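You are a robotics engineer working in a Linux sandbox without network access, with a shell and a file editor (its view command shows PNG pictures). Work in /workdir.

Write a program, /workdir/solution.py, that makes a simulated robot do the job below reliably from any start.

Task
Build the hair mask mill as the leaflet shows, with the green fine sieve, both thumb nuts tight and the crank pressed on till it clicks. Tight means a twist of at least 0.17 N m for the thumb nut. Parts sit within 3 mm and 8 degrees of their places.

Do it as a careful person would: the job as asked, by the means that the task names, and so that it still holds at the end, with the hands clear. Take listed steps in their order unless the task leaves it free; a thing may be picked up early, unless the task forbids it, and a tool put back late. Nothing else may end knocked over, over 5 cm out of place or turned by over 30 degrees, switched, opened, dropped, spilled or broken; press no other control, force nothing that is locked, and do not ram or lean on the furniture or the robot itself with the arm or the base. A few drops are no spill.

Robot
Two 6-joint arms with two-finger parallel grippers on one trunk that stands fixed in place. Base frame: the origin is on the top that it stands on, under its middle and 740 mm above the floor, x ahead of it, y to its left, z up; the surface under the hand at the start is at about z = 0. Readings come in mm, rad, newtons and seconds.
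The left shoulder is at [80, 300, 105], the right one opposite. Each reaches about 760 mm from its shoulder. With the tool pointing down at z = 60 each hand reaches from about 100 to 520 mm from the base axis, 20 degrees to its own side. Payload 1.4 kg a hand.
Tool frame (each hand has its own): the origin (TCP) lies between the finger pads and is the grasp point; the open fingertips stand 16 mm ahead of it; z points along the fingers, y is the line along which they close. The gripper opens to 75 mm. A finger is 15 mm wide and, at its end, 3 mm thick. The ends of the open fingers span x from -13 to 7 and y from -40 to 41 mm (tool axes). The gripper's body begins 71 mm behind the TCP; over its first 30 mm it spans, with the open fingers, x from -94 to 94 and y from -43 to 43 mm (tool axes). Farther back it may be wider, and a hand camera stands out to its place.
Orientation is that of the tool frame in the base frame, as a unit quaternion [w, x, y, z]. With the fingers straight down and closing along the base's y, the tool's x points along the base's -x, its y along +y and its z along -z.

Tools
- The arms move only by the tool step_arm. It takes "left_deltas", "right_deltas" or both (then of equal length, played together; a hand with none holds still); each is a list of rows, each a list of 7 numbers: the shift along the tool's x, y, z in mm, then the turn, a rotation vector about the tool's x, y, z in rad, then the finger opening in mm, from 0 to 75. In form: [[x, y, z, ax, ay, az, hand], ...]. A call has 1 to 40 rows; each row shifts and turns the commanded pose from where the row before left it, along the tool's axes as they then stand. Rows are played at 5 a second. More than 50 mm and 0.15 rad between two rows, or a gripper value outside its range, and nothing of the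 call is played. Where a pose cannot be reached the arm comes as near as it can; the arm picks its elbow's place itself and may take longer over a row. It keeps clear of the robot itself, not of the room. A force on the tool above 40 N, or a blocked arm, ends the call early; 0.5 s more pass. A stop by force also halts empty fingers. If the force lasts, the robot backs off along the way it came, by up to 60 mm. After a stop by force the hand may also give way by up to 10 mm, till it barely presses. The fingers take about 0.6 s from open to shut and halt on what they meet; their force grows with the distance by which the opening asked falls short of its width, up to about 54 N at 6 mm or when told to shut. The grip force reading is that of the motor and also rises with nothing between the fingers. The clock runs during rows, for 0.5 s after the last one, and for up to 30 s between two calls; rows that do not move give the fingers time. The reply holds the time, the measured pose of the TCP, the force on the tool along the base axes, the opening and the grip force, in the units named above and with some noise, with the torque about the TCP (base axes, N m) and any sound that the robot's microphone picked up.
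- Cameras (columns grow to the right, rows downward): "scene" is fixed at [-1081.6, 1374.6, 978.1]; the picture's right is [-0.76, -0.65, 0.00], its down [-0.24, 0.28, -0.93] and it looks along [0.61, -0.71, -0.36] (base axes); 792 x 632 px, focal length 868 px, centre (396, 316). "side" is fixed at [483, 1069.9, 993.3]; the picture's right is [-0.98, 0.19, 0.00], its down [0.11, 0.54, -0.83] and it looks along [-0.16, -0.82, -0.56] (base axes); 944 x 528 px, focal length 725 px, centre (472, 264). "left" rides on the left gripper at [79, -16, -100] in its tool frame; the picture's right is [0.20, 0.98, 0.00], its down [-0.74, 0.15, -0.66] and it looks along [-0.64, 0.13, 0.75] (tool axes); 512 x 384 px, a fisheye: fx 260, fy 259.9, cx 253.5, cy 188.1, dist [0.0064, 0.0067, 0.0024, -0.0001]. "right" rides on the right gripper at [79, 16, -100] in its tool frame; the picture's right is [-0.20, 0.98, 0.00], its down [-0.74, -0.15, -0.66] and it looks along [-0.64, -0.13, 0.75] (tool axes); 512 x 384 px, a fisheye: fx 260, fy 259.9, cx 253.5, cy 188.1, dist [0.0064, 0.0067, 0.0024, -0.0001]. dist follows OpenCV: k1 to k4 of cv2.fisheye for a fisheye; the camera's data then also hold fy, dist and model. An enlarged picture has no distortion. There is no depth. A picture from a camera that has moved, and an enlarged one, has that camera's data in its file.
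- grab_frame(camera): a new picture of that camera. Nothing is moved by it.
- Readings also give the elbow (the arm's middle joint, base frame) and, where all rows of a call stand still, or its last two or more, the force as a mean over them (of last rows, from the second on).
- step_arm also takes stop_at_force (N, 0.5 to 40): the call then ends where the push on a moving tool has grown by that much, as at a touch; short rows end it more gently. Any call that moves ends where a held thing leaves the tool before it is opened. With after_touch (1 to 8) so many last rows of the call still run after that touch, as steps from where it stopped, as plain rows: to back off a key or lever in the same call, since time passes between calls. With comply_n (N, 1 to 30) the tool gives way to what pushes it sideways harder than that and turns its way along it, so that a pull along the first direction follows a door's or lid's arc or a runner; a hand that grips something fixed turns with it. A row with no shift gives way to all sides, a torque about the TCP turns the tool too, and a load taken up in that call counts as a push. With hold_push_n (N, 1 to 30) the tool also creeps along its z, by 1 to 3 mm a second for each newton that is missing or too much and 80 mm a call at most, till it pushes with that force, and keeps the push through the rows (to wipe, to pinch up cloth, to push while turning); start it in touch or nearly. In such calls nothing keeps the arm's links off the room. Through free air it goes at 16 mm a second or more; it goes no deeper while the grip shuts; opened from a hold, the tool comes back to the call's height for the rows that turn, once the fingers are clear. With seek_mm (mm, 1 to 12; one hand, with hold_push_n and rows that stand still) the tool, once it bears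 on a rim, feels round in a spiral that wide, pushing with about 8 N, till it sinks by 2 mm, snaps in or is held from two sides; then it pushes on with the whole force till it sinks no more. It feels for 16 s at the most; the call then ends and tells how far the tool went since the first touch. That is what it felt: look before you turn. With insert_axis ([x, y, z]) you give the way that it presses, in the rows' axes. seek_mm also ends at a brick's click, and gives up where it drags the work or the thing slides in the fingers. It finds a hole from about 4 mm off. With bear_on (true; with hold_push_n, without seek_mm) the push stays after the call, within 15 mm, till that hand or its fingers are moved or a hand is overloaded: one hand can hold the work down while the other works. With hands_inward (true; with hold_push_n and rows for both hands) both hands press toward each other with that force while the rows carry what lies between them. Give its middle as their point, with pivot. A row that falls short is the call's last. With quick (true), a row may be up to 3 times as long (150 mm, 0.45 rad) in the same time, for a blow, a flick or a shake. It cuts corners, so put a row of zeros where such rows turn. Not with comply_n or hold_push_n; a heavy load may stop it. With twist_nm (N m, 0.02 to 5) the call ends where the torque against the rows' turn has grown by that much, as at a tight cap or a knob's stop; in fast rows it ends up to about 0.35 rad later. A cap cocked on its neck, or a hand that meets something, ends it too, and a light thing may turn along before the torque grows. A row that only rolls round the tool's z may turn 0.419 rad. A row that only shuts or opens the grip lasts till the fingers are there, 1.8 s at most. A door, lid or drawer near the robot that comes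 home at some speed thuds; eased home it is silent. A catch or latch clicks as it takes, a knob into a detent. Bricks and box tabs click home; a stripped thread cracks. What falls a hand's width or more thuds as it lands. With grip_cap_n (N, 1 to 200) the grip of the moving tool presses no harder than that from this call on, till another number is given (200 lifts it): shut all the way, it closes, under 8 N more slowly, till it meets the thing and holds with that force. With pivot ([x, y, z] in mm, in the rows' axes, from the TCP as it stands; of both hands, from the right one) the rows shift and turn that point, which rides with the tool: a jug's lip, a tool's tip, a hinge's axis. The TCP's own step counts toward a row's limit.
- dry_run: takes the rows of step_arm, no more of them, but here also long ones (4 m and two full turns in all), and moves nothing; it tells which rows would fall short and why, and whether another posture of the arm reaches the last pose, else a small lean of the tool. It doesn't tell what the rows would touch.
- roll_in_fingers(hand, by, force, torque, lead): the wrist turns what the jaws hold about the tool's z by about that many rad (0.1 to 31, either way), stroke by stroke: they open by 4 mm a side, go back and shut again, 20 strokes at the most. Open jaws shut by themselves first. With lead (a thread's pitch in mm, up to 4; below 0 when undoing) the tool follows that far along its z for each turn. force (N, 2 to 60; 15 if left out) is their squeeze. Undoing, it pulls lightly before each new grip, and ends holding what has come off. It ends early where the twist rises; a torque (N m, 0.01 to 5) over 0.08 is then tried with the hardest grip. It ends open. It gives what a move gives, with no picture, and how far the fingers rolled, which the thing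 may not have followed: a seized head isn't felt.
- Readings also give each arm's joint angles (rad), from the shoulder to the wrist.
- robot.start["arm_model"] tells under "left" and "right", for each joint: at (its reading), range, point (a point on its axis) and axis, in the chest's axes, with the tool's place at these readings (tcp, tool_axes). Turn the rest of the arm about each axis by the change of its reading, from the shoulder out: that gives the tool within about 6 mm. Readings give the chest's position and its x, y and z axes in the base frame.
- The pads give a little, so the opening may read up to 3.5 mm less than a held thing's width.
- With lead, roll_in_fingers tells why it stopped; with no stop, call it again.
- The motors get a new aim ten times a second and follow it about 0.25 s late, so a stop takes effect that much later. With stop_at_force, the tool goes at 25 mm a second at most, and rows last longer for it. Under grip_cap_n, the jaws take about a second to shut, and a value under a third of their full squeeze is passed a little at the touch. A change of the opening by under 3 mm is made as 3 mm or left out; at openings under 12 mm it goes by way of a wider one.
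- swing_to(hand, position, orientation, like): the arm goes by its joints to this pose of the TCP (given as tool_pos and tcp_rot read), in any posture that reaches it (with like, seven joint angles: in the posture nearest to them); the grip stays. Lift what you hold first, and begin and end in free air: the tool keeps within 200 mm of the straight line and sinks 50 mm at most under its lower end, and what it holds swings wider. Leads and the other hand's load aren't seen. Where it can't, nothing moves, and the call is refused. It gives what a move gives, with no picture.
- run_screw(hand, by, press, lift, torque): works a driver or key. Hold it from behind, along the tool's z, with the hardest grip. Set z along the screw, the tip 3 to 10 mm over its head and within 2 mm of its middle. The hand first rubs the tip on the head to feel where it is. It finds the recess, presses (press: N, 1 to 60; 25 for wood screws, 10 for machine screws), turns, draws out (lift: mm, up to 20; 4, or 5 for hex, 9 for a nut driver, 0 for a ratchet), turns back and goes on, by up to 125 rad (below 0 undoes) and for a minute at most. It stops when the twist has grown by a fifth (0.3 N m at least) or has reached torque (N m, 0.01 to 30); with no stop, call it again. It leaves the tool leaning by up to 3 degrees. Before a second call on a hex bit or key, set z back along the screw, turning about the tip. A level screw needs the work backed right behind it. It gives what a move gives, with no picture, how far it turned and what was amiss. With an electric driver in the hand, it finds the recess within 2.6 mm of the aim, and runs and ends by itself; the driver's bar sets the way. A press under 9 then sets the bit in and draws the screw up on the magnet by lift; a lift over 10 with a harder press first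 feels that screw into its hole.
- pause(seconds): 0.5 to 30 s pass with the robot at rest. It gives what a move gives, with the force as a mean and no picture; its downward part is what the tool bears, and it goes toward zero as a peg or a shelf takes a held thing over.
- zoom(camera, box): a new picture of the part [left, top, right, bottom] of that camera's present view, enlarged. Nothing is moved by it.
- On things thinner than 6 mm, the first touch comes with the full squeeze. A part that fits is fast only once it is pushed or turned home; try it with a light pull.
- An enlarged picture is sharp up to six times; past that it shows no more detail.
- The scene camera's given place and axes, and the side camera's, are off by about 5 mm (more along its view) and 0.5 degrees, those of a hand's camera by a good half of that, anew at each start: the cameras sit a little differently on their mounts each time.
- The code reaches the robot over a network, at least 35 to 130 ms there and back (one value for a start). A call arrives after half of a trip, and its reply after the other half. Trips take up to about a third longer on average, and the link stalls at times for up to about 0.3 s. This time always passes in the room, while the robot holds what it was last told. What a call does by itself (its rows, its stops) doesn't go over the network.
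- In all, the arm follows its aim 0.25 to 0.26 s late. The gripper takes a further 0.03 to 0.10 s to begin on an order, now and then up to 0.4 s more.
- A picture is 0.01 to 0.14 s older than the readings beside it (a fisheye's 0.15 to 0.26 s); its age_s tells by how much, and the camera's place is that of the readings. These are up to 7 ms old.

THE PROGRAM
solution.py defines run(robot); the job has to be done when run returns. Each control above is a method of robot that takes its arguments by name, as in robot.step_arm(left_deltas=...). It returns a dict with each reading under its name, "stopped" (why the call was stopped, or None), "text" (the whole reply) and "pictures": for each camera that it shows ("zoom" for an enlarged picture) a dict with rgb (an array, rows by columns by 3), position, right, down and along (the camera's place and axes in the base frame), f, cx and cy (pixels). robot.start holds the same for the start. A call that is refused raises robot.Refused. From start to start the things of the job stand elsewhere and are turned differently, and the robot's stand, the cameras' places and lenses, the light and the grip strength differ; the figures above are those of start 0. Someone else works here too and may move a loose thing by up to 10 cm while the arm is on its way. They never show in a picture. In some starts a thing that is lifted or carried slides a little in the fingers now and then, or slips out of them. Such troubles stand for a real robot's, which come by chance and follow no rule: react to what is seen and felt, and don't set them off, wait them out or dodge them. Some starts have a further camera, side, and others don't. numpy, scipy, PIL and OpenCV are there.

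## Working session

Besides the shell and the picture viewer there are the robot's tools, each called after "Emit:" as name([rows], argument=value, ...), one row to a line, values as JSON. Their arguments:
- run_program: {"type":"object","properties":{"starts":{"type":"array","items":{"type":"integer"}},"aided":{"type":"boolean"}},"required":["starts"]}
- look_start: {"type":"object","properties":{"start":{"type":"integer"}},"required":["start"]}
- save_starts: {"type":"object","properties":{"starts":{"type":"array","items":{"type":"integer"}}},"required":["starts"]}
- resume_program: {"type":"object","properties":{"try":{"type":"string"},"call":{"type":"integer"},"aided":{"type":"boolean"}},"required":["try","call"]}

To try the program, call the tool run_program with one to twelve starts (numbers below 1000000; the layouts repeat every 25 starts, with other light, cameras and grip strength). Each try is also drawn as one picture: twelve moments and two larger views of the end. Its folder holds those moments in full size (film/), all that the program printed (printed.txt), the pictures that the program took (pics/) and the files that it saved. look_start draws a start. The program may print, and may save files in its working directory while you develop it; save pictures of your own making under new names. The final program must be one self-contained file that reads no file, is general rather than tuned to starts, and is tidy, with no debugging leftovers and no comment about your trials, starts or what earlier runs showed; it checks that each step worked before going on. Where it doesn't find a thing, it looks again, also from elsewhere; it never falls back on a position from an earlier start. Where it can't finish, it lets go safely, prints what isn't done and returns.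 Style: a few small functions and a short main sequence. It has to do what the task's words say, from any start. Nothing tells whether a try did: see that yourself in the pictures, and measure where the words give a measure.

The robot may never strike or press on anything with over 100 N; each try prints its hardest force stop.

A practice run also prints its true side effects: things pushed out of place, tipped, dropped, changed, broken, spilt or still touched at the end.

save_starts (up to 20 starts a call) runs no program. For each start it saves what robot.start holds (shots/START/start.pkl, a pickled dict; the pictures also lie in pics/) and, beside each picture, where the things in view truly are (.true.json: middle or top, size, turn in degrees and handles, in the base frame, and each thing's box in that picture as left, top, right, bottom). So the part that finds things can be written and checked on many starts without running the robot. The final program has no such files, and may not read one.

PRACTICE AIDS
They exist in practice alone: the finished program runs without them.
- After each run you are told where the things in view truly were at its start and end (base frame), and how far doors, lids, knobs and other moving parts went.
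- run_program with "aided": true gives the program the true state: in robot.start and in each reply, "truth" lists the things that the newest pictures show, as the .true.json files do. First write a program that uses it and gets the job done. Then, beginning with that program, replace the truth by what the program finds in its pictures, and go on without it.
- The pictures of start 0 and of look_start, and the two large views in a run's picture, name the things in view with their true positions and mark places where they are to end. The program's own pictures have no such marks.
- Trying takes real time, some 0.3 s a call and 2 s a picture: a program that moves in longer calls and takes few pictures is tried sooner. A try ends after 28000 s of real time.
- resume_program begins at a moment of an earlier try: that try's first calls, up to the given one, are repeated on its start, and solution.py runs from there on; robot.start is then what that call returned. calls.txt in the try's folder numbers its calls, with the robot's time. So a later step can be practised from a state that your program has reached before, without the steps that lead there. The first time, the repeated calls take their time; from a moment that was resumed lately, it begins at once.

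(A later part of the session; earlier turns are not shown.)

```bash
cd /workdir; cat src/7_planning.py; cat src/2_shapes.py
```

```text
# ---------------------------------------------------------------- planning

def balls(xs, ys, zs, radius):
    return np.array([(*centre, radius) for centre in box(xs, ys, zs)], float)


LINK_BALLS = (balls([0], [0], (170, 220, 264), 42), balls((50, 100, 150, 200, 245), [0], [60], 36),
              np.r_[balls((0, 40, 74), [0], [0], 36), balls([74], [0], (45, 80), 32)])
BODY_BALLS = np.r_[balls((-80, -55, -30, -5), (-38, -13, 13, 38), [-85], 14), balls((40, 65), (-10, 10), [-105], 15),
                   balls([92], (-16, 16), [-112], 19), balls([-44], [0], (-115, -145), 32)]
FINGER_PLANES = [block.hull.equations for block in finger_blocks(1, 0)]
RAISED, PARKED = np.array([[0, -.6, 1.95, 1.3, 0, 0], [0, -.6, 1.4, 1.4, 0, 0]])
TRUNK = [[(35, 0, 29), (-139, 0, 409)], [(0, 0, 0), (0, 0, 20)], *(box([64], (224 * s, 376 * s), [40]) for s in (1, -1))]
SHOULDER = np.eye(6)[1]
BLOCKED, DETOUR = 30, 5
HOVER = 4
SHUN_RANGE = spread(20, 20, 20, 13, 13, 13)


def outreach(q):
    """How far ahead of the arm's upright axis the wrist ends; it cannot be steered across that axis."""
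    return (links(0, q * [0, 1, 1, 1, 0, 0])[3] @ inv(FLANGE))[0, 3] - 60


def folding(side, q):
    """About how far the hand is from where the robot stops it before its mast, its feet or its own upper arm."""
    upper, _, _, tool = links(side, q)
    X = apply(tool, [*box((-79, -6), (-50, 50), [-60]), *box([-6], (-32, 32), [-9]), (87, -19 * side, -112), (-50, 0, -254)])
    rods = np.array([*TRUNK, apply(upper, [[-3, 0, 0], [-34, 0, 262]])])
    along, X = rods[:, 1] - rods[:, 0], X[:, None] - rods[:, 0]
    share = np.clip((X * along).sum(2) / (along ** 2).sum(1), 0, 1)
    return (norm(X - share[..., None] * along, axis=2) - [42, 75, 57, 57, 68]).min()


class Space:
    """What an arm has to keep clear of while it handles a part."""

    def __init__(self, scene, arm, part=None):
        self.scene, self.arm = scene, arm
        lying = [other for other in scene.known() if other is not part and other.parent is not arm]
        self.points = np.concatenate([apply(other.pose(), other.shape.points[::2]) for other in lying] + [[[0, 0, -99]]])
        self.tree = cKDTree(self.points)
        self.partner = self.balls(scene.arms[arm is scene.arms[0]], PARKED, 40)[1]

    def balls(self, arm, q, opening):
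        """The tool's pose, and balls that cover the arm down to the roots of the fingers."""
        frames = arm.frames(self.scene.belief.x, q)
        hand = np.r_[BODY_BALLS, balls((-75, -50, -25, -2), (-opening / 2 - 15, opening / 2 + 15), [-66], 12)]
        return frames[3], np.concatenate([np.c_[apply(T, B[:, :3]), B[:, 3]] for T, B in zip(frames, (*LINK_BALLS, hand))])

    def crowding(self, q, opening, width, margin, load=np.zeros((0, 3))):
        """0 where the arm, its fingers between two openings and a load have room; BLOCKED where they touch."""
        tool, B = self.balls(self.arm, q, opening)
        X = apply(inv(tool), self.points[abs(self.points - tool[:3, 3]).max(1) < 100])
        X[:, 1] = abs(X[:, 1]) - np.clip(abs(X[:, 1]) - 1, width / 2, opening / 2)
        tips = apply(tool, np.r_[box((-6, 7), (-opening / 2 - 2, opening / 2 + 2), [FINGERTIP]), load])
        near = min((X @ E[:, :3].T + E[:, 3]).max(1).min(initial=99) for E in FINGER_PLANES)
        near = min(near, self.tree.query(tips, distance_upper_bound=50)[0].min())
        body = min((self.tree.query(B[:, :3], distance_upper_bound=90)[0] - B[:, 3]).min(), (B[:, 2] - B[:, 3]).min())
        room = min((self.scene.clearance(B[:, :3]) - B[:, 3]).min(), self.scene.clearance(tips).min())
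        partner = (norm(B[:, None, :3] - self.partner[:, :3], axis=2) - B[:, 3:] - self.partner[:, 3]).min()
        fold = folding(self.arm.side, q)
        ratios = np.array([near / margin, tips[:, 2].min() / margin if margin > 10 else 1, body / (margin + 12),
                           room / (margin + 15), partner / 60, fold / 30])
        return 3 * (np.maximum(1 - ratios, 0) ** 2).sum() + 6 * (fold < 5) + BLOCKED * (min(near, body, tips[:, 2].min()) < .3)

    def route(self, goal, opening):
        """Corners of a roomy way to some joint angles: up by the shoulder, across and down."""
        load = np.vstack([np.zeros((0, 3))] + [apply(inv(self.arm.pose()) @ part.pose(), part.shape.points[::25])
                                               for part in self.scene.known() if part.parent is self.arm])
        start, lifts = self.arm.q, (0, .15, .3, .5)
        routes = [[start - a * SHOULDER, goal - b * SHOULDER, goal] for a in lifts for b in lifts]
        routes += [[start - a * SHOULDER, np.r_[start[0], RAISED[1:4], start[4:]], np.r_[goal[0], RAISED[1:4], goal[4:]],
                    goal - a * SHOULDER, goal] for a in lifts[1:3]]

        def cost(route):
            path = [q for a, b in zip([start, *route], route) if norm(a - b) for q in between(a, b, .07)]
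            return sum(.05 + self.crowding(q, opening, opening, 25, load) for q in path)

        routes = [route for route in routes if min(map(leeway, route[1:])) > -DEG and min(map(outreach, route)) > 40]
        for route in sorted(routes, key=cost):
            if self.arm.allows(route, opening):
                return route
        raise Trouble(f"the {self.arm.name} arm finds no way")


@dataclass
class Hold:
    """An arm holding a part at a pose, which may be that of a seat on the stand."""
    arm: Arm
    grip: Grip
    pose: np.ndarray
    cost: float
    seat: np.ndarray = None


def headroom(part, pose, grip):
    """How far the tool has to rise for the fingertips to clear a part."""
    return apply(pose, part.shape.points)[:, 2].max() - apply(pose @ grip.tool, [0, 0, FINGERTIP])[2] + 15


def holds(spaces, part, pose, ways, rise=0):
    """For each (arm, grip), the best way to hold a part at a pose and to lift it all but straight by rise."""
    best, turns = {}, part.kind.folds or 24
    for arm, grip in ways:
        options = []
        for k in range(turns):
            T = pose @ turn("z", 2 * np.pi * k / turns)
            T = T @ grip.tilt if grip.tilt is not None and upright(T) else T
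            q = arm.reading(T @ grip.tool)
            if leeway(q) > -3 * DEG and q[3] > 1 or leeway(q) > 2 * DEG:
                room = min(leeway(q), leeway(arm.reading(shift(z=rise) @ T @ grip.tool))) if rise else leeway(q)
                options.append((grip.cost + 4 * max(1 - room / (12 * DEG), 0) ** 2 + .1 * norm(q[4:]) ** 2, T))
        least = BLOCKED
        for cost, T in sorted(options, key=lambda option: option[0]):
            cost += sum(weight * np.exp(-.5 * norm(untwist(inv(U) @ T @ grip.tool) / SHUN_RANGE) ** 2)
                        for other, U, weight in spaces[arm].scene.shunned if other is arm)
            if cost < least:
                qs = [arm.reach(shift(z=z) @ T @ grip.tool) for z in np.linspace(0, max(headroom(part, T, grip), rise + 15), 3)]
                cost += max(BLOCKED if q is None else spaces[arm].crowding(q, grip.opening, grip.width, 6) for q in qs)
            if cost < least:
                least, best[arm, grip] = cost, Hold(arm, grip, T, cost)
    return best


def leading(options, count):
    """The cheapest few holds of each arm."""
    keys = sorted(options, key=lambda key: options[key].cost)
    return {key: options[key] for arm in {arm for arm, _ in keys} for key in [k for k in keys if k[0] is arm][:count]}


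def cheapest(picks, puts):
    """The best pair of holds with one arm and grip, and its cost."""
    pairs = [(picks[key].cost + puts[key].cost, picks[key], puts[key]) for key in picks if key in puts]
    return min(pairs, key=lambda pair: pair[0], default=(np.inf, None, None))


def upright(pose):
    return pose[2, 2] > .85


def raises(grip):
    """Whether a grip on a lying part can set it upright without the hand meeting the table."""
    return grip.tilt is not None and (grip.tilt @ grip.tool)[2, 2] < -.65


def resting(part, pose):
    """The way of lying on the table that a pose is nearest to."""
    return max(part.kind.rests, key=lambda rest: rest[2, :3] @ pose[2, :3])


def free_seats(scene, part):
    taken = [other.place[:3, 3] for other in scene.mounted() if other is not part and other.kind is part.kind]
    return [seat for seat in part.kind.seats if all(norm(seat[:3, 3] - spot) > 20 for spot in taken)]


def free_spots(space, part):
    """Places on the table with room for a part, those between it and the stand first."""
    scene = space.scene
    spots = np.array(box(np.arange(140, 520, 35), np.arange(-560, 400, 35), [4]), float)
    room = np.minimum(scene.clearance(spots), cKDTree(space.points * [1, 1, 0]).query(spots)[0]) - part.shape.radius
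    way = norm(spots - part.pose()[:3, 3], axis=1) + 1.5 * norm(spots - scene.stand.pose()[:3, 3], axis=1)
    order = np.argsort(way - 6 * np.minimum(room, 60))
    return spots[order[room[order] > 18]] * [1, 1, 0]


def detour(spaces, part, picks, rest, goals, best):
    """Better a (cost, pick, put) by a stop on the table, in a rest from which one of the goal holds follows."""
    picks, goals = leading(picks, 4), leading(goals, 4)
    least = [min(hold.cost for hold in options.values()) for options in (picks, goals)]
    for count, spot in enumerate(free_spots(next(iter(spaces.values())), part)[:80]):
        if best[0] < sum(least) + DETOUR + 1 + count / 6:
            break
        for yaw in np.arange(0, 360 / part.kind.folds, 30) * DEG if part.kind.folds else [0]:
            pose = shift(*spot) @ turn("z", yaw) @ shift(*-apply(rest, part.shape.middle)[:2]) @ rest
            cost, pick, put = cheapest(picks, holds(spaces, part, pose, picks))
            if cost + DETOUR + least[1] < best[0]:
                cost += DETOUR + min(cheapest(holds(spaces, part, pose, goals), goals)[0], least[1] + BLOCKED)
                best = min(best, (cost, pick, put), key=lambda option: option[0])
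    return best


def plan(scene, part):
    """How to pick a part and where to put it: on a seat, or else on the table from where it can go on. Or None."""
    spaces, pose, puts = {arm: Space(scene, arm, part) for arm in scene.arms}, part.pose(), {}
    ways, spares, tumbles = (list(itertools.product(scene.arms, grips))
                             for grips in (part.kind.grips, part.kind.spares, part.kind.tumbles))
    picks = holds(spaces, part, pose, ways + spares if upright(pose) else tumbles)
    for seat in free_seats(scene, part):
        for key, hold in holds(spaces, part, scene.stand.pose() @ seat, ways, part.kind.mouths[0][0] + HOVER).items():
            hold.seat = seat
            puts[key] = min(hold, puts.get(key, hold), key=lambda hold: hold.cost)
    if not picks or not puts:
        return None
    raising = {key: hold for key, hold in picks.items() if upright(pose) or raises(key[1])}
    best = detour(spaces, part, raising, np.eye(4), puts, cheapest(picks, puts)) if raising else (np.inf, None, None)
    if not upright(pose):
        goals = {(arm, grip): Hold(arm, grip, None, 2 * DETOUR) for arm, grip in tumbles
                 if raises(grip) and (pose @ grip.tool)[2, 2] < 0}
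        best = detour(spaces, part, picks, resting(part, pose), goals, best)
    return best[1] and best[1:]


def longest_stroke(scene, nut):
    """The hold and the headings of the longest roomy turn round a nut on its stud."""
    options = []
    for arm, grip in itertools.product(scene.arms, nut.kind.grips):
        space, centre = Space(scene, arm, nut), nut.pose()[:3, 3]
        headings = np.arctan2(centre[1] - 300 * arm.side, centre[0] - 60) + np.arange(-105, 106, 7) * DEG
        qs = [arm.reading(shift(*centre) @ turn("z", heading) @ grip.tool) for heading in headings]
        roomy = [leeway(q) > 3 * DEG and space.crowding(q, grip.opening, grip.width, 3) < 1.5 for q in qs]
        for ok, run in itertools.groupby(range(len(qs)), roomy.__getitem__):
            run = list(run)
            if ok and len(run) > 4:
                sway = np.ptp([qs[k][:3] for k in run], axis=0).sum()
                options.append((Hold(arm, grip, None, 15 * sway - len(run)), headings[run]))
    if not options:
        raise Trouble("no room to turn the thumb nut")
    return min(options, key=lambda option: option[0].cost)
# ---------------------------------------------------------------- the kit and the gripper
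# A part's origin is the middle of its underside. The first solids of a shape have the part's own colour.

POST_X, STUD_TOP, FINGERTIP = 60, 140, 15
POST = [(0, 14.5), (6.95, 14.5), (6.95, 112.2), *pin(2.93, 112.2, STUD_TOP, 1)[1:]]
STAND = Shape([Lathe([(0, 3.5), (18.2, 3.5), (18.2, 13.3), (17, 14.5), (0, 14.5)], core=(61.5, 27.4))],
              Lathe(tube(29.9, 14.5, 19.3, 27.4)), Lathe(POST, shift(-POST_X)), Lathe(POST, shift(POST_X)))
CUP = Shape([Lathe([(0, 0), (25, 0), (29, 58), (26.85, 58), (23, 3), (0, 3)])])
HOPPER = Shape([Lathe([(21.9, 0), (30, 0), (30, 16), (45, 46), (41.8, 46), (26.9, 16), (26.9, 3), (21.9, 3)]),
                *(Block(box((43 * s, 72 * s), (-11, 11), (38, 46))) for s in (1, -1))],
               *(Lathe(tube(3.63, 38, 46), shift(x), hole=True) for x in (-POST_X, POST_X)))
SIEVE = Shape([Lathe(tube(26, 0, 3, 23.5)), Lathe(pin(3.8, 3, 26, 1.35))], Lathe(tube(23.5, 0, 2.7)))
PADDLE = Shape([Lathe(tube(8, 0, 35)), Lathe(pin(4.6, 35, 72, 1.3)),
                *(Block(apply(turn("z", a * DEG) @ shift(z=5.8) @ turn("x", 53 * DEG),
                              box((6, 23.4), (-6.2, 6.2), (-1.3, 1.3)))) for a in (0, 120, 240))])
BAR = Shape([Block(box((-73, 73), (-12, 12), (0, 10)))],
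            *(Lathe(tube(r, 0, 10), shift(x), hole=True) for x, r in ((-POST_X, 3.6), (0, 5.5), (POST_X, 3.6))))
NUT = Shape([Lathe([(3.5, 0), (7, 0), (7, 3), (11.2, 3), (11.2, 13), (10.7, 14), (3.5, 14)])])
RING = Shape([Lathe([(5.5, 0), (10.25, 0), (10.25, 8.4), (9.65, 9), (6.3, 9), (5.5, 8.2)])])
CRANK = Shape([Block([(x + r * np.cos(a), s * (9.4 - r + r * np.sin(a)), z) for s in (1, -1) for z in (0, 13.8)
                      for x, r, first in ((37, 9, 0), (-6.8, 3.2, 90))
                      for a in np.linspace(first, first + 90, 5) * DEG])],
              Lathe([(0, 14.8), (7.55, 14.8), (10.1, 19.8), (10.1, 33), (7.55, 38), (0, 38)], shift(36.2)))
BODY = Shape([Block(box((-92, 10), (-50, 50), (-95, -58)))])


def finger_blocks(side, opening):
    tip, knee, root = (box((back, 7), side * (opening / 2 + np.array(thickness)), [z]) for back, thickness, z in
                       ((-5.7, (.25, 2.9), FINGERTIP), (-25.8, (.25, 7.5), -11.6), (-71, (4.7, 25), -54.1)))
    return [Block(tip + knee), Block(knee + root)]


@functools.cache
def fingers(opening):
    return Shape(finger_blocks(1, opening) + finger_blocks(-1, opening))


@dataclass(eq=False)
class Grip:
    """The tool's pose in a part's frame, the width it holds, the width it opens to and how awkward it is."""
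    tool: np.ndarray
    width: float
    opening: float
    cost: float
    tilt: np.ndarray = None  # for a grip that only turns a part up: how far short of upright it sets it down


def grips(x, low, width, headings, cost=0., leans=(0, 10, 20, 30, 40, -15, -27, -38)):
    """Grips from above with the fingertips down to a height; the tool leans about the line it closes along."""
    return [Grip(shift(x, 0, low + 4 * np.cos(lean) + 6 * abs(np.sin(lean))) @ turn("z", heading * DEG)
                 @ turn("y", np.pi - lean) @ shift(z=4 - FINGERTIP), width, min(width + 18, 75), cost + 2 * lean ** 2)
            for heading in headings for lean in np.array(leans) * DEG]


UPRIGHT = (np.eye(4),)
ON_SIDE = tuple(shift(z=9.7) @ turn("x", side * 90 * DEG) for side in (1, -1))


def side_grips():
    """Grips on the crank as it lies on its side. Those on its knob can turn it nearly upright, from where it drops."""
    knob = [Grip(shift(36.2, 0, 27) @ turn("x", side * slant * DEG) @ turn("z", heading * DEG) @ turn("y", np.pi)
                 @ shift(z=5 - FINGERTIP), 20.2, 38, 0., about((0, 9.4 * side, 0), turn("x", -side * 18 * DEG)))
            for side in (1, -1) for heading in (90, -90) for slant in (48, 56, 64, 78, 90, 105)]
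    return knob + [replace(grip, tool=shift(z=6.9) @ inv(rest) @ grip.tool) for rest in ON_SIDE
                   for grip in grips(2, 4, 13.8, [0, 180], leans=(0, 15, 28, 40))]


@dataclass(eq=False)
class Kind:
    """A sort of part: how it looks, how it is held and where it goes on the stand."""
    name: str
    shape: Shape
    tint: callable          # about 1 for its colour, from a pixel's warmth, rosiness and lightness
    folds: int              # how many turns about its z look the same; 0 if all do
    grips: list = ()
    seats: list = ()        # its places in the stand's frame
    mouths: tuple = ()      # at what heights above its seat it has to be lined up, with which part and how closely
    rests: tuple = UPRIGHT  # the ways it may lie on the table
    tumbles: list = ()      # the grips for when it does not stand upright
    spares: list = ()       # grips that hide the stand from the camera and only serve on the table
    squeeze: float = 35
    proud: float = 0        # how far above its seat it stays until it is screwed home
    snaps: bool = False
    faintest: float = .33   # the poorest fit of its edges that still shows it on its seat


THUMB_NUT = Kind("thumb nut", NUT, lambda warm, rosy, light: warm / .8, 0, grips(0, 3, 22.4, [0]),
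                 [shift(-POST_X, 0, 130), shift(POST_X, 0, 130)], [(10, "stand", .5)], proud=6.2)
KIT = [
    Kind("stand", STAND, lambda warm, rosy, light: -warm / 1.25, 2),
    Kind("cup", CUP, lambda warm, rosy, light: rosy / .9, 0, grips(0, 45, 57.5, [0]),
         [shift(z=14.5)], [(4.8, "stand", 1)], squeeze=20),
    Kind("hopper", HOPPER, lambda warm, rosy, light: (.3 - warm) / .42 * (light > -.9) * (warm > -.9), 2,
         grips(-62, 36, 22, [0]), [shift(z=74)], [(28, "stand", .6)], spares=grips(-62, 36, 22, [180], 1)),
    Kind("fine sieve", SIEVE, lambda warm, rosy, light: -rosy / .4, 0, grips(0, 12, 7.6, [0]),
         [shift(z=77)], [(13, "hopper", 1.2)]),
    Kind("paddle", PADDLE, lambda warm, rosy, light: -light / .9, 3, grips(0, 21, 16, range(0, 120, 15)),
         [shift(z=80) @ turn("z", -87.5 * DEG)], [(23, "fine sieve", .6)], faintest=.22,
         spares=grips(0, 54, 9.2, range(0, 120, 15), 0, (-15, -30, -42, -54))),
    Kind("bridge bar", BAR, lambda warm, rosy, light: warm / .9, 2, grips(0, 1.8, 24, [0]) + grips(30, 1.8, 24, [0, 180], 2),
         [shift(z=120)], [(32, "paddle", .8), (20, "stand", .8)]),
    THUMB_NUT,
    THUMB_NUT,
    Kind("spacer ring", RING, lambda warm, rosy, light: -warm / 1.1 * (rosy < .4), 0, grips(0, 1.8, 20.5, [0]),
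         [shift(z=130)], [(22, "paddle", .7)]),
    Kind("crank", CRANK, lambda warm, rosy, light: -rosy / .9, 1, grips(2, 2.5, 18.8, [0, 180]),
         [shift(z=139)], [(13, "paddle", .8)], UPRIGHT + ON_SIDE, side_grips(), snaps=True),
]
```

```bash
cd /workdir; cat src/6_scene.py; cat rig.py
```

```text
# ---------------------------------------------------------------- the scene

MODEL_ERROR = np.diag(spread(.1, .1, .1, .1, .1, .1) ** 2)
FAIR_FIT, GOOD_FIT = .33, .42
CELLS = np.moveaxis(np.mgrid[-20:760:10, -880:760:10, 4:480:10], 0, -1).astype(float)
ON_TABLE = spread(100, 100, .2, .15, .15, 20)


class Part:
    """A part of the mill. It lies on the table, or its parent is the stand or the arm that holds it."""

    def __init__(self, kind, belief):
        self.kind, self.shape, self.belief = kind, kind.shape, belief
        self.own, self.parent, self.place, self.score = belief.add(ON_TABLE), None, None, 1.
        self.size = belief.add(np.array([.15 / min(self.shape.radius, 50)]))

    @property
    def slots(self):
        return np.r_[self.own, self.parent.slots] if self.parent else self.own

    def pose(self, x=None):
        x = self.belief.x if x is None else x
        T = about(apply(self.place, self.shape.middle), twist(x[self.own])) @ self.place
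        return self.parent.pose(x) @ T if self.parent else T

    def put(self, parent, place, sigmas):
        self.parent, self.place = parent, place
        self.belief.fade(self.own, 0, sigmas)

    def hand_over(self, parent, sigmas):
        """Tie the part to another parent where it is, and allow for a little movement."""
        belief = self.belief
        T, before = belief.predict(self.pose, self.slots, belief.x)
        self.parent, self.place, belief.x[self.own] = parent, inv(parent.pose()) @ T if parent else T, 0
        after, F = belief.predict(self.pose, self.slots, belief.x)[1], np.eye(len(belief.x))
        F[self.own] += np.linalg.solve(after[:, self.own], before - after)
        belief.P = F @ belief.P @ F.T
        belief.loosen(self.own, sigmas)

    def seen_in(self, picture):
        """The part's pose in a camera's frame as a function of the corrections, and the slots that matter."""
        def model(x):
            T = inv(picture.arm.camera(x, picture.q)) @ self.pose(x)
            return shift(*apply(T, self.shape.middle) * -x[self.size]) @ T

        return model, np.union1d(picture.arm.slots, np.r_[self.slots, self.size])

    def gap(self, T, U):
        return norm(apply(T - U, [[0, 0, 0], self.shape.middle]), axis=1).max()

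    def twin(self, T, reference):
        """Of the poses that look the same as T, the one nearest to the reference."""
        R = inv(T) @ reference
        angle = np.arctan2(R[1, 0] - R[0, 1], R[0, 0] + R[1, 1])
        step = 2 * np.pi / self.kind.folds if self.kind.folds else 1e-6
        return T @ turn("z", np.round(angle / step) * step)


def patches(tint):
    """The outline of each tinted patch, and how far it reaches in the directions of the compass."""
    for level in (.5, .75, 1, 1.25, 1.5):
        mask = cv2.morphologyEx((tint > level).astype(np.uint8), cv2.MORPH_CLOSE, np.ones((3, 3)))
        outlines, nesting = cv2.findContours(mask, cv2.RETR_CCOMP, cv2.CHAIN_APPROX_NONE)
        for k, outline in enumerate(outlines):
            if len(outline) > 14 and nesting[0, k, 3] < 0:
                yield (outline[:, 0] @ COMPASS.T).max(0) + .5, outline


def share_around(mask, outline):
    """How much of a band round an outline lies in a mask."""
    inside = cv2.fillConvexPoly(np.zeros(mask.shape, np.uint8), cv2.convexHull(outline), 1)
    return mask[cv2.dilate(inside, np.ones((17, 17))) > cv2.dilate(inside, np.ones((7, 7)))].mean()


def guesses(part, picture):
    """(Quality, pose) for each way that the part on the table would explain a patch of its colour."""
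    camera, wood = picture.arm.camera(part.belief.x, picture.q), picture.wood(-.25)
    for reach, outline in patches(part.kind.tint(*picture.colours)):
        pixel = reach @ COMPASS * 2 / len(COMPASS)
        ray, reach = camera[:3, :3] @ picture.ray(pixel), reach - COMPASS @ pixel
        for rest in part.kind.rests:
            middle = apply(rest, part.shape.patch).mean(0)
            distance = (middle[2] - camera[2, 3]) / min(ray[2], -.01)
            if distance > 700 or not .3 < reach.mean() * distance / picture.focal[0] / part.shape.radius < 1.5:
                continue
            spot = camera[:3, 3] + distance * ray - [0, 0, middle[2]]
            poses = np.array([shift(*spot) @ turn("z", a) @ shift(-middle[0], -middle[1]) @ rest
                              for a in np.arange(0, 360, 6) * DEG])
            seen = inv(camera) @ poses
            points = part.shape.patch @ seen[:, :3, :3].transpose(0, 2, 1) + seen[:, None, :3, 3]
            miss = (picture.project(points) @ COMPASS.T).max(1) - COMPASS @ pixel - reach
            off = miss @ COMPASS * 2 / len(COMPASS)
            miss -= off @ COMPASS.T
            error = np.hypot(miss.std(1), .4 * miss.mean(1)) / (.6 + .04 * reach.mean())
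            for k in {error[:30].argmin(), 30 + error[30:].argmin()} if part.kind.folds == 1 else [error.argmin()]:
                back = camera[:3, :3] @ picture.ray(pixel - off[k])
                move = back * distance * ray[2] / back[2] - distance * ray
                if error[k] < 2:
                    yield share_around(wood, outline) * np.exp(-.5 * error[k] ** 2), shift(*move) @ poses[k]


class Scene:
    """The arms and the parts, and what the cameras tell about them."""

    def __init__(self, robot):
        self.belief = Filter()
        self.arms = [Arm(robot, "right", -1, self.belief), Arm(robot, "left", 1, self.belief)]
        self.parts = [Part(kind, self.belief) for kind in KIT]
        self.stand, self.shunned = self.parts[0], []
        self.room, self.free = np.full(CELLS.shape[:3], 99.), np.zeros(CELLS.shape[:3], bool)

    def known(self):
        lost = [part for part in self.parts if part.place is None]
        return [part for part in self.parts if part not in lost and part.parent not in lost]

    def mounted(self):
        return [part for part in self.parts if part is self.stand or part.parent is self.stand]

    def screens(self, picture, part):
        """What may hide a part in a picture, with its pose in the camera's frame."""
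        x = self.belief.x
        eye, tool = inv(picture.arm.camera(x, picture.q)), picture.arm.pose(x, picture.q)
        sight = unit(apply(eye @ part.pose(), part.shape.middle))
        things = [(fingers(round(picture.width)), eye @ tool), (BODY, eye @ tool)]
        things += [(other.shape, eye @ other.pose()) for other in self.known() if other is not part]
        return [(shape, T) for shape, T in things
                if norm(np.cross(apply(T, shape.middle), sight)) < shape.radius + part.shape.radius]

    def fit(self, part, pictures, starts=()):
        """The best plausible fit of a part to pictures from one place, begun where it is expected and at starts."""
        pictures[0].arm.drift(pictures[0].q)
        expected, J = self.belief.predict(*part.seen_in(pictures[0]), self.belief.x)
        S = J @ self.belief.P @ J.T + MODEL_ERROR
        stiffness, screens = np.linalg.inv(S), self.screens(pictures[0], part)

        def surprise(T, slack):
            v = untwist(inv(expected) @ T)
            return v @ np.linalg.solve(S + np.diag(slack ** 2), v)

        reach = np.clip(2 * np.sqrt(np.trace(S[:3, :3]) / 2), 1.5, min(6, part.shape.radius / 4))
        starts = [expected] + [part.twin(expected @ inv(part.pose()) @ T, expected) for T in starts]
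        fits = [fit_edges(pictures, part.shape, T, expected, stiffness, screens, reach)
                for T in starts if surprise(T, spread(3, 3, 3, 3, 3, 6)) < 30]
        return max((fit for fit in fits if surprise(fit.pose, np.zeros(6)) < 40),
                   key=lambda fit: fit.score, default=Fit(expected))

    def observe(self, part, pictures, starts=(), jump=None, doubt=.06, least=FAIR_FIT):
        """Correct the belief by a part's edges, allowing for a jump if that fits clearly better. Tells whether they were seen."""
        fit = self.fit(part, pictures, starts)
        if jump is not None and fit.score < max(part.score - .05, GOOD_FIT + .03):
            before = self.belief.P.copy()
            self.belief.loosen(part.own, jump)
            others = [shift(*step) @ part.pose() for step in np.r_[np.eye(3), -np.eye(3)] * jump[:3]]
            moved = self.fit(part, pictures, [*starts, *others])
            better = moved.score > max(fit.score + max(doubt, 1.2 / np.sqrt(moved.count)), GOOD_FIT)
            fit, self.belief.P = (moved, self.belief.P) if better else (fit, before)
        if fit.score > least:
            part.score = fit.score
            self.belief.update(*part.seen_in(pictures[0]), fit, MODEL_ERROR)
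        return fit.score > least

    def sightings(self, part, picture, hints):
        """(Weight, pose) for each free place on the table where a picture seems to show a part."""
        taken, found = [other.pose() for other in self.known() if other is not part and not other.parent], []
        for quality, T in sorted([*guesses(part, picture), *hints], key=lambda guess: -guess[0]):
            if quality > .1 and all(part.gap(T, U) > 8 for U in taken):
                taken.append(T)
                part.put(None, T, ON_TABLE)
                found.append((np.sqrt(quality) * (self.fit(part, [picture]).score - GOOD_FIT), T))
        return [(weight, T) for weight, T in found if weight > 0]

    def find(self, part, pictures):
        """Search pictures for a part on the table and take the place that they agree on most."""
        hints, near = [] if part.place is None else [(.3, part.pose())], max(12, .4 * part.shape.radius)
        found = [self.sightings(part, picture, hints) for picture in pictures]
        ranked = [(weight + sum(max((w for w, U in some if part.gap(T, U) < near), default=0) for some in found), k, T)
                  for k, some in enumerate(found) for weight, T in some]
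        part.place = None
        if ranked:
            _, first, T = max(ranked, key=lambda entry: entry[0])
            part.put(None, part.twin(T, turn("z", -90 * DEG)) if part is self.stand else T, ON_TABLE)
            for k in sorted(range(len(pictures)), key=lambda k: (k != first, not found[k])):
                self.observe(part, [pictures[k]], [U for _, U in found[k]])
        return bool(ranked)

    def balance(self, pictures):
        """Learn the colour that each camera sees the wood in."""
        spots = box(np.arange(100, 450, 10), np.arange(-300, 300, 10), [0])
        for arm in self.arms:
            colours = []
            for picture in (picture for picture in pictures if picture.arm is arm):
                X = apply(inv(arm.camera(self.belief.x, picture.q)), spots)
                colours += list(picture.rgb[tuple(picture.project(X[picture.shows(X)]).astype(int).T[::-1])])
            colours = np.array(colours, float)
            arm.wood = np.median(colours[colours[:, 1] > .7 * np.percentile(colours[:, 1], 75)], 0)

    def meet_fingers(self, picture):
        """Learn how a camera sits on its hand from a picture of the open fingers."""
        arm = picture.arm

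        def model(x):
            return inv(arm.mount @ twist(x[arm.errors[3]]))

        expected, J = self.belief.predict(model, arm.errors[3], self.belief.x)
        stiffness = np.linalg.inv(J @ self.belief.P @ J.T + MODEL_ERROR)
        fit = max((fit_edges([picture], fingers(round(picture.width, 1)), shift(*off) @ expected, expected, stiffness, (), 2.5)
                   for off in box((-3, 0, 3), (-3, 0, 3), (-5, 0, 5))), key=lambda fit: fit.score)
        if fit.score > .36:
            self.belief.update(model, arm.errors[3], fit, 9 * MODEL_ERROR)
        return fit.score > .36

    def carve(self, pictures):
        """Map the other things in the room: they may be wherever no camera saw past to the bare table."""
        cells, free = CELLS, self.free
        for picture in pictures:
            X = apply(inv(picture.arm.camera(self.belief.x, picture.q)), cells[:, :, :30])
            shown = picture.shows(X)
            free[:, :, :30][shown] |= picture.table()[tuple(picture.project(X[shown]).astype(int).T[::-1])]
        footprints = np.concatenate([apply(part.pose(), part.shape.points)[:, :2] for part in self.known()])
        free[cKDTree(footprints).query(cells[:, :, 0, :2])[0] < 28] = True
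        x, y, z = np.moveaxis(cells, -1, 0)
        free |= (x < 140) & (abs(y) < 400) & (z > 110) & ((abs(y) > 25) | (x > 45 - .3 * z))  # over the robot's own feet
        solid = ~np.logical_or.accumulate(free, axis=2)
        self.room = 10 * np.where(solid, 1 - distance_transform_edt(solid), distance_transform_edt(~solid))

    def clearance(self, points):
        """How far some points are from the other things in the room."""
        return map_coordinates(self.room, (points - CELLS[0, 0, 0]).T / 10, order=1, mode="nearest")
"""dev rig: loads src into module mill, logs, checkpoints"""
import sys,types,pickle,json,time,os,traceback,io,glob
sys.path.insert(0,'/workdir')
import numpy as np,cv2,dev
np.set_printoptions(precision=2,suppress=True,linewidth=220)
mill=types.ModuleType('mill');sys.modules['mill']=mill;dev.load(mill.__dict__)
m=mill
NAMES={'stand':'mill stand','cup':'catch cup','hopper':'mill hopper','paddle':'mill paddle'}
SEEN={}
class Tap:
    def __init__(s,robot,n=0):
        s._r=robot;s.start=robot.start;s.Refused=robot.Refused;s.n=n;s.truth=robot.start.get('truth');s.last=robot.start;s.t=0;s.pics=0
    def __getattr__(s,k):
        f=getattr(s._r,k)
        def g(**kw):
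            r=f(**kw);s.n+=1
            if r.get('truth'): s.truth=r['truth'];SEEN.update({t['name']:(t['centre'],t['yaw']) for t in s.truth})
            if 't' in r: s.t=r['t'];s.last=r
            s.pics+=k in('zoom','grab_frame')
            odd=[l[:200] for l in r['text'].split('\n') if not l.startswith(('left_','right_','chest','t:','truth','left joints','right joints'))]
            odd=[l for l in odd if not l.startswith(('every row','stops so far','head pan'))]
            if odd and (k not in('zoom','grab_frame') or CFG.get('all')): say('!!',k,odd,[key for key in r if not key.startswith(('left','right','chest')) and key not in('t','text','stopped','pictures','truth')])
            return r
        return g
R=None;LOG=None;DEPTH=[0]
def say(*a,loud=False):
    line=f'{R.n if R else 0:4d} '+' '*DEPTH[0]+' '.join(str(x) for x in a)
    if LOG: LOG.write(line+'\n');LOG.flush()
    if loud or not LOG: print(line)
def consts():
    C={}
    for i,k in enumerate(m.KIT):
        C[f'k{i}']=k;C[f's{i}']=k.shape
        for j,g in enumerate([*k.grips,*k.tumbles,*k.spares]): C[f'g{i}_{j}']=g
    return C
def dumps(obj):
    ids={id(v):k for k,v in consts().items()};ids[id(R)]='robot';f=io.BytesIO()
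    class Pk(pickle.Pickler):
        def persistent_id(s,o): return ids.get(id(o))
    Pk(f).dump(obj);return f.getvalue()
def loads(b):
    C=consts();C['robot']=R
    class Un(pickle.Unpickler):
        def persistent_load(s,k): return C[k]
    return Un(io.BytesIO(b)).load()
def checkpoint(tag,*obj):
    if R is None or not hasattr(R,'_r'): return
    os.makedirs('ck',exist_ok=True);open(f'ck/{R.n:04d}_{tag}.pkl','wb').write(dumps(obj))
def wrap(owner,name,before=None,after=None):
    f=getattr(owner,name,None)
    if f is None: return
    def g(*a,**k):
        if before: before(*a,**k)
        DEPTH[0]+=1;t=time.process_time();n=R.n if R else 0
        try: r=f(*a,**k)
        except m.Trouble as e:
            DEPTH[0]-=1
            if not hasattr(e,'told'): e.told=1;say('TROUBLE in',name,e)
            raise
        DEPTH[0]-=1
        if after: after(r,time.process_time()-t,(R.n if R else 0)-n,*a,**k)
        return r
    setattr(owner,name,g)
def p6(T):
    v=m.untwist(T);return np.r_[v[:3],np.degrees(v[3:])].round(1)
def truth(part):
    ts=[t for t in (R.truth or []) if t['name']==NAMES.get(part.kind.name,part.kind.name)]
    if not ts or part.place is None: return None
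    return min(ts,key=lambda t:m.norm(part.pose()[:3,3]-t['centre']))
def tr(part):
    t=truth(part);return '' if t is None else f"true {t['centre']} y{t['yaw']} t{t.get('tilt')}"
def overlay(scene,pic):
    im=pic.rgb[...,::-1].copy();eye=m.inv(pic.arm.camera(scene.belief.x,pic.q))
    for p in scene.known():
        T=eye@p.pose()
        if not pic.shows(m.apply(T,p.shape.points[::10])).any(): continue
        X=m.apply(T,m.visible_edges(p.shape,T,scene.screens(pic,p))[:,:3])
        for u in pic.project(X[pic.shows(X)]): cv2.circle(im,tuple(np.round(u*8).astype(int)),5,(0,0,255),-1,cv2.LINE_AA,3)
    return im
LAST={}
def instrument():
    def fit_after(r,t,n,sc,part,pics,*a,**k): LAST['fit']=r.score;LAST.setdefault('fits',[]).append(round(float(r.score),2));LAST['cnt']=r.count
    wrap(m.Scene,'fit',None,fit_after)
    def ob_before(sc,part,pics,*a,**k):
        LAST['fits']=[];LAST['before']=part.seen_in(pics[0])[0](sc.belief.x)
        if CFG.get('keep') and len(pics)>1 and LAST.get('kept') is not pics:
            LAST['kept']=pics;import copy;s2=copy.copy(sc);s2.room=s2.free=None;checkpoint('look',s2,part,pics)
    def ob_after(r,t,n,sc,part,pics,*a,**k):
        if not sc.free.any(): return
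        T=part.seen_in(pics[0])[0](sc.belief.x);d=m.apply(T-LAST['before'],part.shape.middle)
        say('obs',part.kind.name,r,LAST['fits'],LAST['cnt'],'move',d.round(1),p6(m.inv(LAST['before'])@T)[3:],f'{t:.1f}s')
        LAST['pics']=pics,sc
    wrap(m.Scene,'observe',ob_before,ob_after)
    wrap(m.Scene,'find',None,lambda r,t,n,sc,part,pics:say('find',part.kind.name,r,part.pose()[:3,3].round(0) if r else '',tr(part),f'{t:.1f}s'))
    wrap(m.Arm,'settle',lambda arm,*a:LAST.update(miss=arm.miss(*a[:3])),lambda r,t,n,arm,*a:say('settle',f"{LAST['miss']:.2f} -> {arm.miss(*a[:3]):.2f} in {n}"))
    def nudged(r,t,n,arm,step):
        if LOG: open('nudges.txt','a').write(json.dumps([arm.name,*(np.degrees(v).round(3).tolist() for v in (step,arm.q-LAST['q'],LAST['kick'],arm.lag,LAST['aim']-LAST['q']))])+'\n')
    wrap(m.Arm,'nudge',lambda arm,step:LAST.update(q=arm.q,kick=arm.kick.copy(),aim=arm.aim),nudged)
    wrap(m.Arm,'grip',None,lambda r,t,n,arm,o,**k:say('grip',o,'->',arm.width,R.last[arm.name+'_grip_force']))
    wrap(m.Arm,'follow',None,lambda r,t,n,arm,c,*a,**k:say('follow',arm.name,np.array(c[-1]),'err',np.degrees(arm.q-c[-1]).round(1),'F',R.last[arm.name+'_wrist_force']))
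    def hs(h): return f"{h.arm.name} z{(h.pose@h.grip.tool)[:3,2]} y{(h.pose@h.grip.tool)[:3,1]} at {h.pose[:3,3].round(0)} c{h.cost:.1f}"
    wrap(m,'plan',None,lambda r,t,n,sc,part,*a:say('plan',part.kind.name,*((hs(r[0]),'->',hs(r[1])) if r else ['NONE']),f'{t:.1f}s'))
    wrap(m,'longest_stroke',None,lambda r,t,n,*a:say('stroke',r[0].arm.name,np.degrees(np.arccos(-r[0].grip.tool[2,2])).round(),np.degrees(np.ptp(r[1])).round(),f'{t:.1f}s'))
    wrap(m.Space,'route',None,lambda r,t,n,*a:say('route',len(r),f'{t:.1f}s'))
    def snap(*a,**k):
        if 'pics' in LAST and LOG:
            pics,sc=LAST.pop('pics');os.makedirs('ov',exist_ok=True)
            cv2.imwrite(f'ov/{LAST["n"]:04d}.jpg',np.hstack([np.pad(i,((0,512-i.shape[0]),(0,0),(0,0))) for i in (overlay(sc,p) for p in pics)]))
        LAST['n']=R.n+2
    if CFG.get('overlay',1):
        wrap(m,'look',snap);wrap(m.Arm,'send',lambda *a,**k:snap() if 'pics' in LAST else None);LAST['snap']=snap
    for name in ('pick','fit_on','thread','set_down','lower_home','fasten','press_home','recover','search'):
        wrap(m,name,lambda sc,part,*a,name=name:(checkpoint(name,sc,part,*a),say(name.upper(),part.kind.name,tr(part))))
    wrap(m,'height',None,lambda r,t,n,sc,part,seat:say('rel',part.kind.name,p6(m.inv(part.twin(sc.stand.pose()@seat,part.pose()))@part.pose()),tr(part)))
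    wrap(m,'mount',lambda sc,part:(checkpoint('mount%d'%sc.parts.index(part),sc,part),say('MOUNT',part.kind.name,f't={R.t:.0f} cpu={time.process_time():.0f}',SEEN.get('mill paddle'),SEEN.get('mill stand'))))
    wrap(m,'seated',None,lambda r,t,n,sc,arm,part,seat:(say('SEATED',r),m.height(sc,part,seat)))
    m.print=lambda *a:say('>>',*a,loud=True)
    if CFG.get('skip'):
        def skip(sc,nut,seat):
            r=m.longest_stroke(sc,nut)
        m.fasten=skip
CFG={}
def run(robot,main=None):
    global R,LOG
    CFG.update(json.load(open('/workdir/cfg.json')))
    R=Tap(robot);LOG=open('log.txt','w');instrument();t0=time.time()
    try:
        if robot.start.get('t',1)>.5:
            say('resumed',list(robot.start),robot.start.get('t'))
            src=min(CFG['from'],key=lambda d:abs(call_time(*d)-robot.start.get('t',0)))
            R.n=src[1];f=sorted(glob.glob(f'/workdir/runs/{src[0]}/ck/{src[1]:04d}_{src[2]}*.pkl'))[-1]
            main(*loads(open(f,'rb').read()))
        else: m.run(R)
    except (Exception,SystemExit) as e:
        say('END',traceback.format_exc() if not isinstance(e,m.Trouble) else e,loud=True)
    finally:
        if 'snap' in LAST: LAST['snap']()
        say(f'calls {R.n} pics {R.pics} t {R.t:.0f} wall {time.time()-t0:.0f} cpu {time.process_time():.0f}',loud=True)
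def call_time(run,n,*a):
    return float([l.split()[1] for l in open(f'/workdir/runs/{run}/calls.txt') if l.split()[0]==str(n)][0])
```

```bash
cd /workdir; awk '$1>=300 && $1<=560' runs/031_start201/calls.txt | awk 'BEGIN{p=0}{d=$2-p;p=$2; printf "%s:%s(%.1f) ", $1, substr($4,1,2), d; if($4=="zoom") printf "\n"}'; ls runs/031_start201/pics | grep zoom.png | tail -32 | tr '\n' ' '
cat > /tmp/mont.py <<'E'
import sys,cv2,numpy as np,glob
def mont(files,out,w=6,s=256):
    ims=[]
    for f in files:
        im=cv2.resize(cv2.imread(f),(s,s),interpolation=cv2.INTER_AREA);cv2.putText(im,f.split('/')[-1][:8],(3,14),0,.5,(0,0,255),1);ims.append(im)
    while len(ims)%w: ims.append(ims[0]*0)
    cv2.imwrite(out,np.vstack([np.hstack(ims[i:i+w]) for i in range(0,len(ims),w)]))
if __name__=='__main__':
    fs=sorted(glob.glob(f'runs/{sys.argv[1]}/pics/*_zoom.png'),key=lambda f:int(f.split('/')[-1].split('_')[0]))
    fs=[f for f in fs if int(sys.argv[2])<=int(f.split('/')[-1].split('_')[0])<=int(sys.argv[3])]
    mont(fs,'pics/a.png',int(sys.argv[4]) if len(sys.argv)>4 else 6,int(sys.argv[5]) if len(sys.argv)>5 else 256)
E
cp /tmp/mont.py mont.py; ./r mont.py 031_start201 325 700
```

```text
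300:gr(376.8) 301:zo(0.1) 
302:st(2.2) 303:st(0.8) 304:st(2.0) 305:st(7.0) 306:sw(0.8) 307:st(0.7) 308:st(1.2) 309:st(5.0) 310:gr(0.1) 311:zo(0.1) 
312:st(1.4) 313:st(1.8) 314:st(5.8) 315:sw(0.8) 316:st(0.8) 317:st(1.2) 318:st(5.0) 319:gr(0.0) 320:zo(0.1) 
321:st(1.4) 322:st(1.7) 323:st(5.3) 324:sw(0.8) 325:st(1.0) 326:st(1.2) 327:st(5.2) 328:gr(0.1) 329:zo(0.1) 
330:st(1.3) 331:st(1.8) 332:st(6.7) 333:sw(0.8) 334:st(0.8) 335:st(1.2) 336:st(5.0) 337:gr(0.0) 338:zo(0.1) 
339:st(1.5) 340:st(1.9) 341:st(5.2) 342:sw(0.8) 343:st(0.8) 344:st(1.2) 345:st(5.0) 346:gr(0.1) 347:zo(0.1) 
348:st(1.3) 349:st(1.9) 350:st(4.8) 351:sw(0.8) 352:st(0.8) 353:st(1.2) 354:st(5.0) 355:gr(0.0) 356:zo(0.1) 
357:st(1.6) 358:st(1.8) 359:st(6.0) 360:sw(0.8) 361:st(0.8) 362:st(1.2) 363:st(5.0) 364:gr(0.1) 365:zo(0.1) 
366:st(1.3) 367:st(1.8) 368:st(5.3) 369:sw(0.8) 370:st(0.8) 371:st(1.2) 372:st(5.1) 373:gr(0.1) 374:zo(0.1) 
375:st(1.5) 376:st(1.8) 377:st(6.1) 378:sw(0.8) 379:st(0.8) 380:st(1.2) 381:st(5.2) 382:gr(0.0) 383:zo(0.1) 
384:st(1.4) 385:st(1.8) 386:st(5.3) 387:sw(0.8) 388:st(0.8) 389:st(1.2) 390:st(5.0) 391:gr(0.1) 392:zo(0.0) 
393:st(1.6) 394:st(2.7) 395:st(5.8) 396:sw(0.8) 397:st(0.8) 398:st(1.0) 399:st(5.0) 400:gr(0.1) 401:zo(0.1) 
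402:st(1.6) 403:st(1.8) 404:st(5.3) 405:sw(0.9) 406:st(0.7) 407:st(1.3) 408:st(5.0) 409:gr(0.0) 410:zo(0.1) 
411:st(1.4) 412:st(1.8) 413:st(6.0) 414:sw(0.8) 415:st(0.8) 416:st(1.2) 417:st(5.0) 418:gr(0.0) 419:zo(0.1) 
420:st(1.3) 421:st(1.2) 422:st(4.8) 423:sw(0.8) 424:st(0.8) 425:st(1.2) 426:st(5.0) 427:gr(0.1) 428:zo(0.1) 
429:st(1.5) 430:st(1.4) 431:st(4.8) 432:sw(0.8) 433:st(0.8) 434:st(1.2) 435:st(5.0) 436:gr(0.1) 437:zo(0.1) 
438:st(1.3) 439:st(1.4) 440:st(4.8) 441:sw(0.8) 442:st(0.8) 443:st(1.2) 444:st(5.0) 445:gr(0.1) 446:zo(0.1) 
447:st(1.5) 448:st(1.4) 449:st(4.8) 450:sw(0.8) 451:st(0.8) 452:st(1.2) 453:st(5.0) 454:gr(0.1) 455:zo(0.1) 
456:st(1.6) 457:st(1.4) 458:st(8.0) 459:sw(0.8) 460:st(0.8) 461:st(1.2) 462:st(5.0) 463:gr(0.0) 464:zo(0.1) 
465:st(1.6) 466:st(1.4) 467:st(7.2) 468:sw(0.8) 469:st(0.8) 470:st(1.2) 471:st(5.0) 472:gr(0.1) 473:zo(0.1) 
474:st(1.3) 475:st(1.4) 476:st(8.4) 477:sw(0.8) 478:st(0.8) 479:st(1.2) 480:st(5.0) 481:gr(0.1) 482:zo(0.0) 
483:st(1.4) 484:st(1.4) 485:st(6.4) 486:sw(0.8) 487:st(0.8) 488:st(1.2) 489:st(5.0) 490:gr(0.0) 491:zo(0.1) 
492:st(1.6) 493:st(1.4) 494:st(8.8) 495:sw(0.8) 496:st(0.8) 497:st(1.2) 498:st(5.0) 499:gr(0.1) 500:zo(0.1) 
501:st(1.6) 502:st(1.4) 503:st(8.8) 504:sw(0.8) 505:st(0.8) 506:st(1.0) 507:st(5.0) 508:gr(0.1) 509:zo(0.1) 
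510:st(1.4) 511:st(1.0) 512:st(1.7) 513:dr(0.8) 514:st(1.2) 515:gr(0.0) 516:zo(0.1) 
517:st(2.2) 518:st(0.8) 519:st(1.8) 520:st(0.8) 521:st(1.2) 522:st(1.6) 523:dr(0.6) 524:st(1.4) 525:gr(0.1) 526:zo(0.1) 
527:st(2.2) 528:st(0.8) 529:st(1.3) 530:st(6.9) 531:sw(0.9) 532:st(1.0) 533:st(1.2) 534:st(2.0) 535:dr(0.1) 536:st(4.0) 297_zoom.png 301_zoom.png 304_zoom.png 322_zoom.png 325_zoom.png 331_zoom.png 335_zoom.png 346_zoom.png 356_zoom.png 365_zoom.png 375_zoom.png 385_zoom.png 394_zoom.png 404_zoom.png 413_zoom.png 423_zoom.png 433_zoom.png 442_zoom.png 452_zoom.png 461_zoom.png 471_zoom.png 480_zoom.png 490_zoom.png 499_zoom.png 509_zoom.png 518_zoom.png 528_zoom.png 537_zoom.png 547_zoom.png 556_zoom.png 563_zoom.png 574_zoom.png 
```

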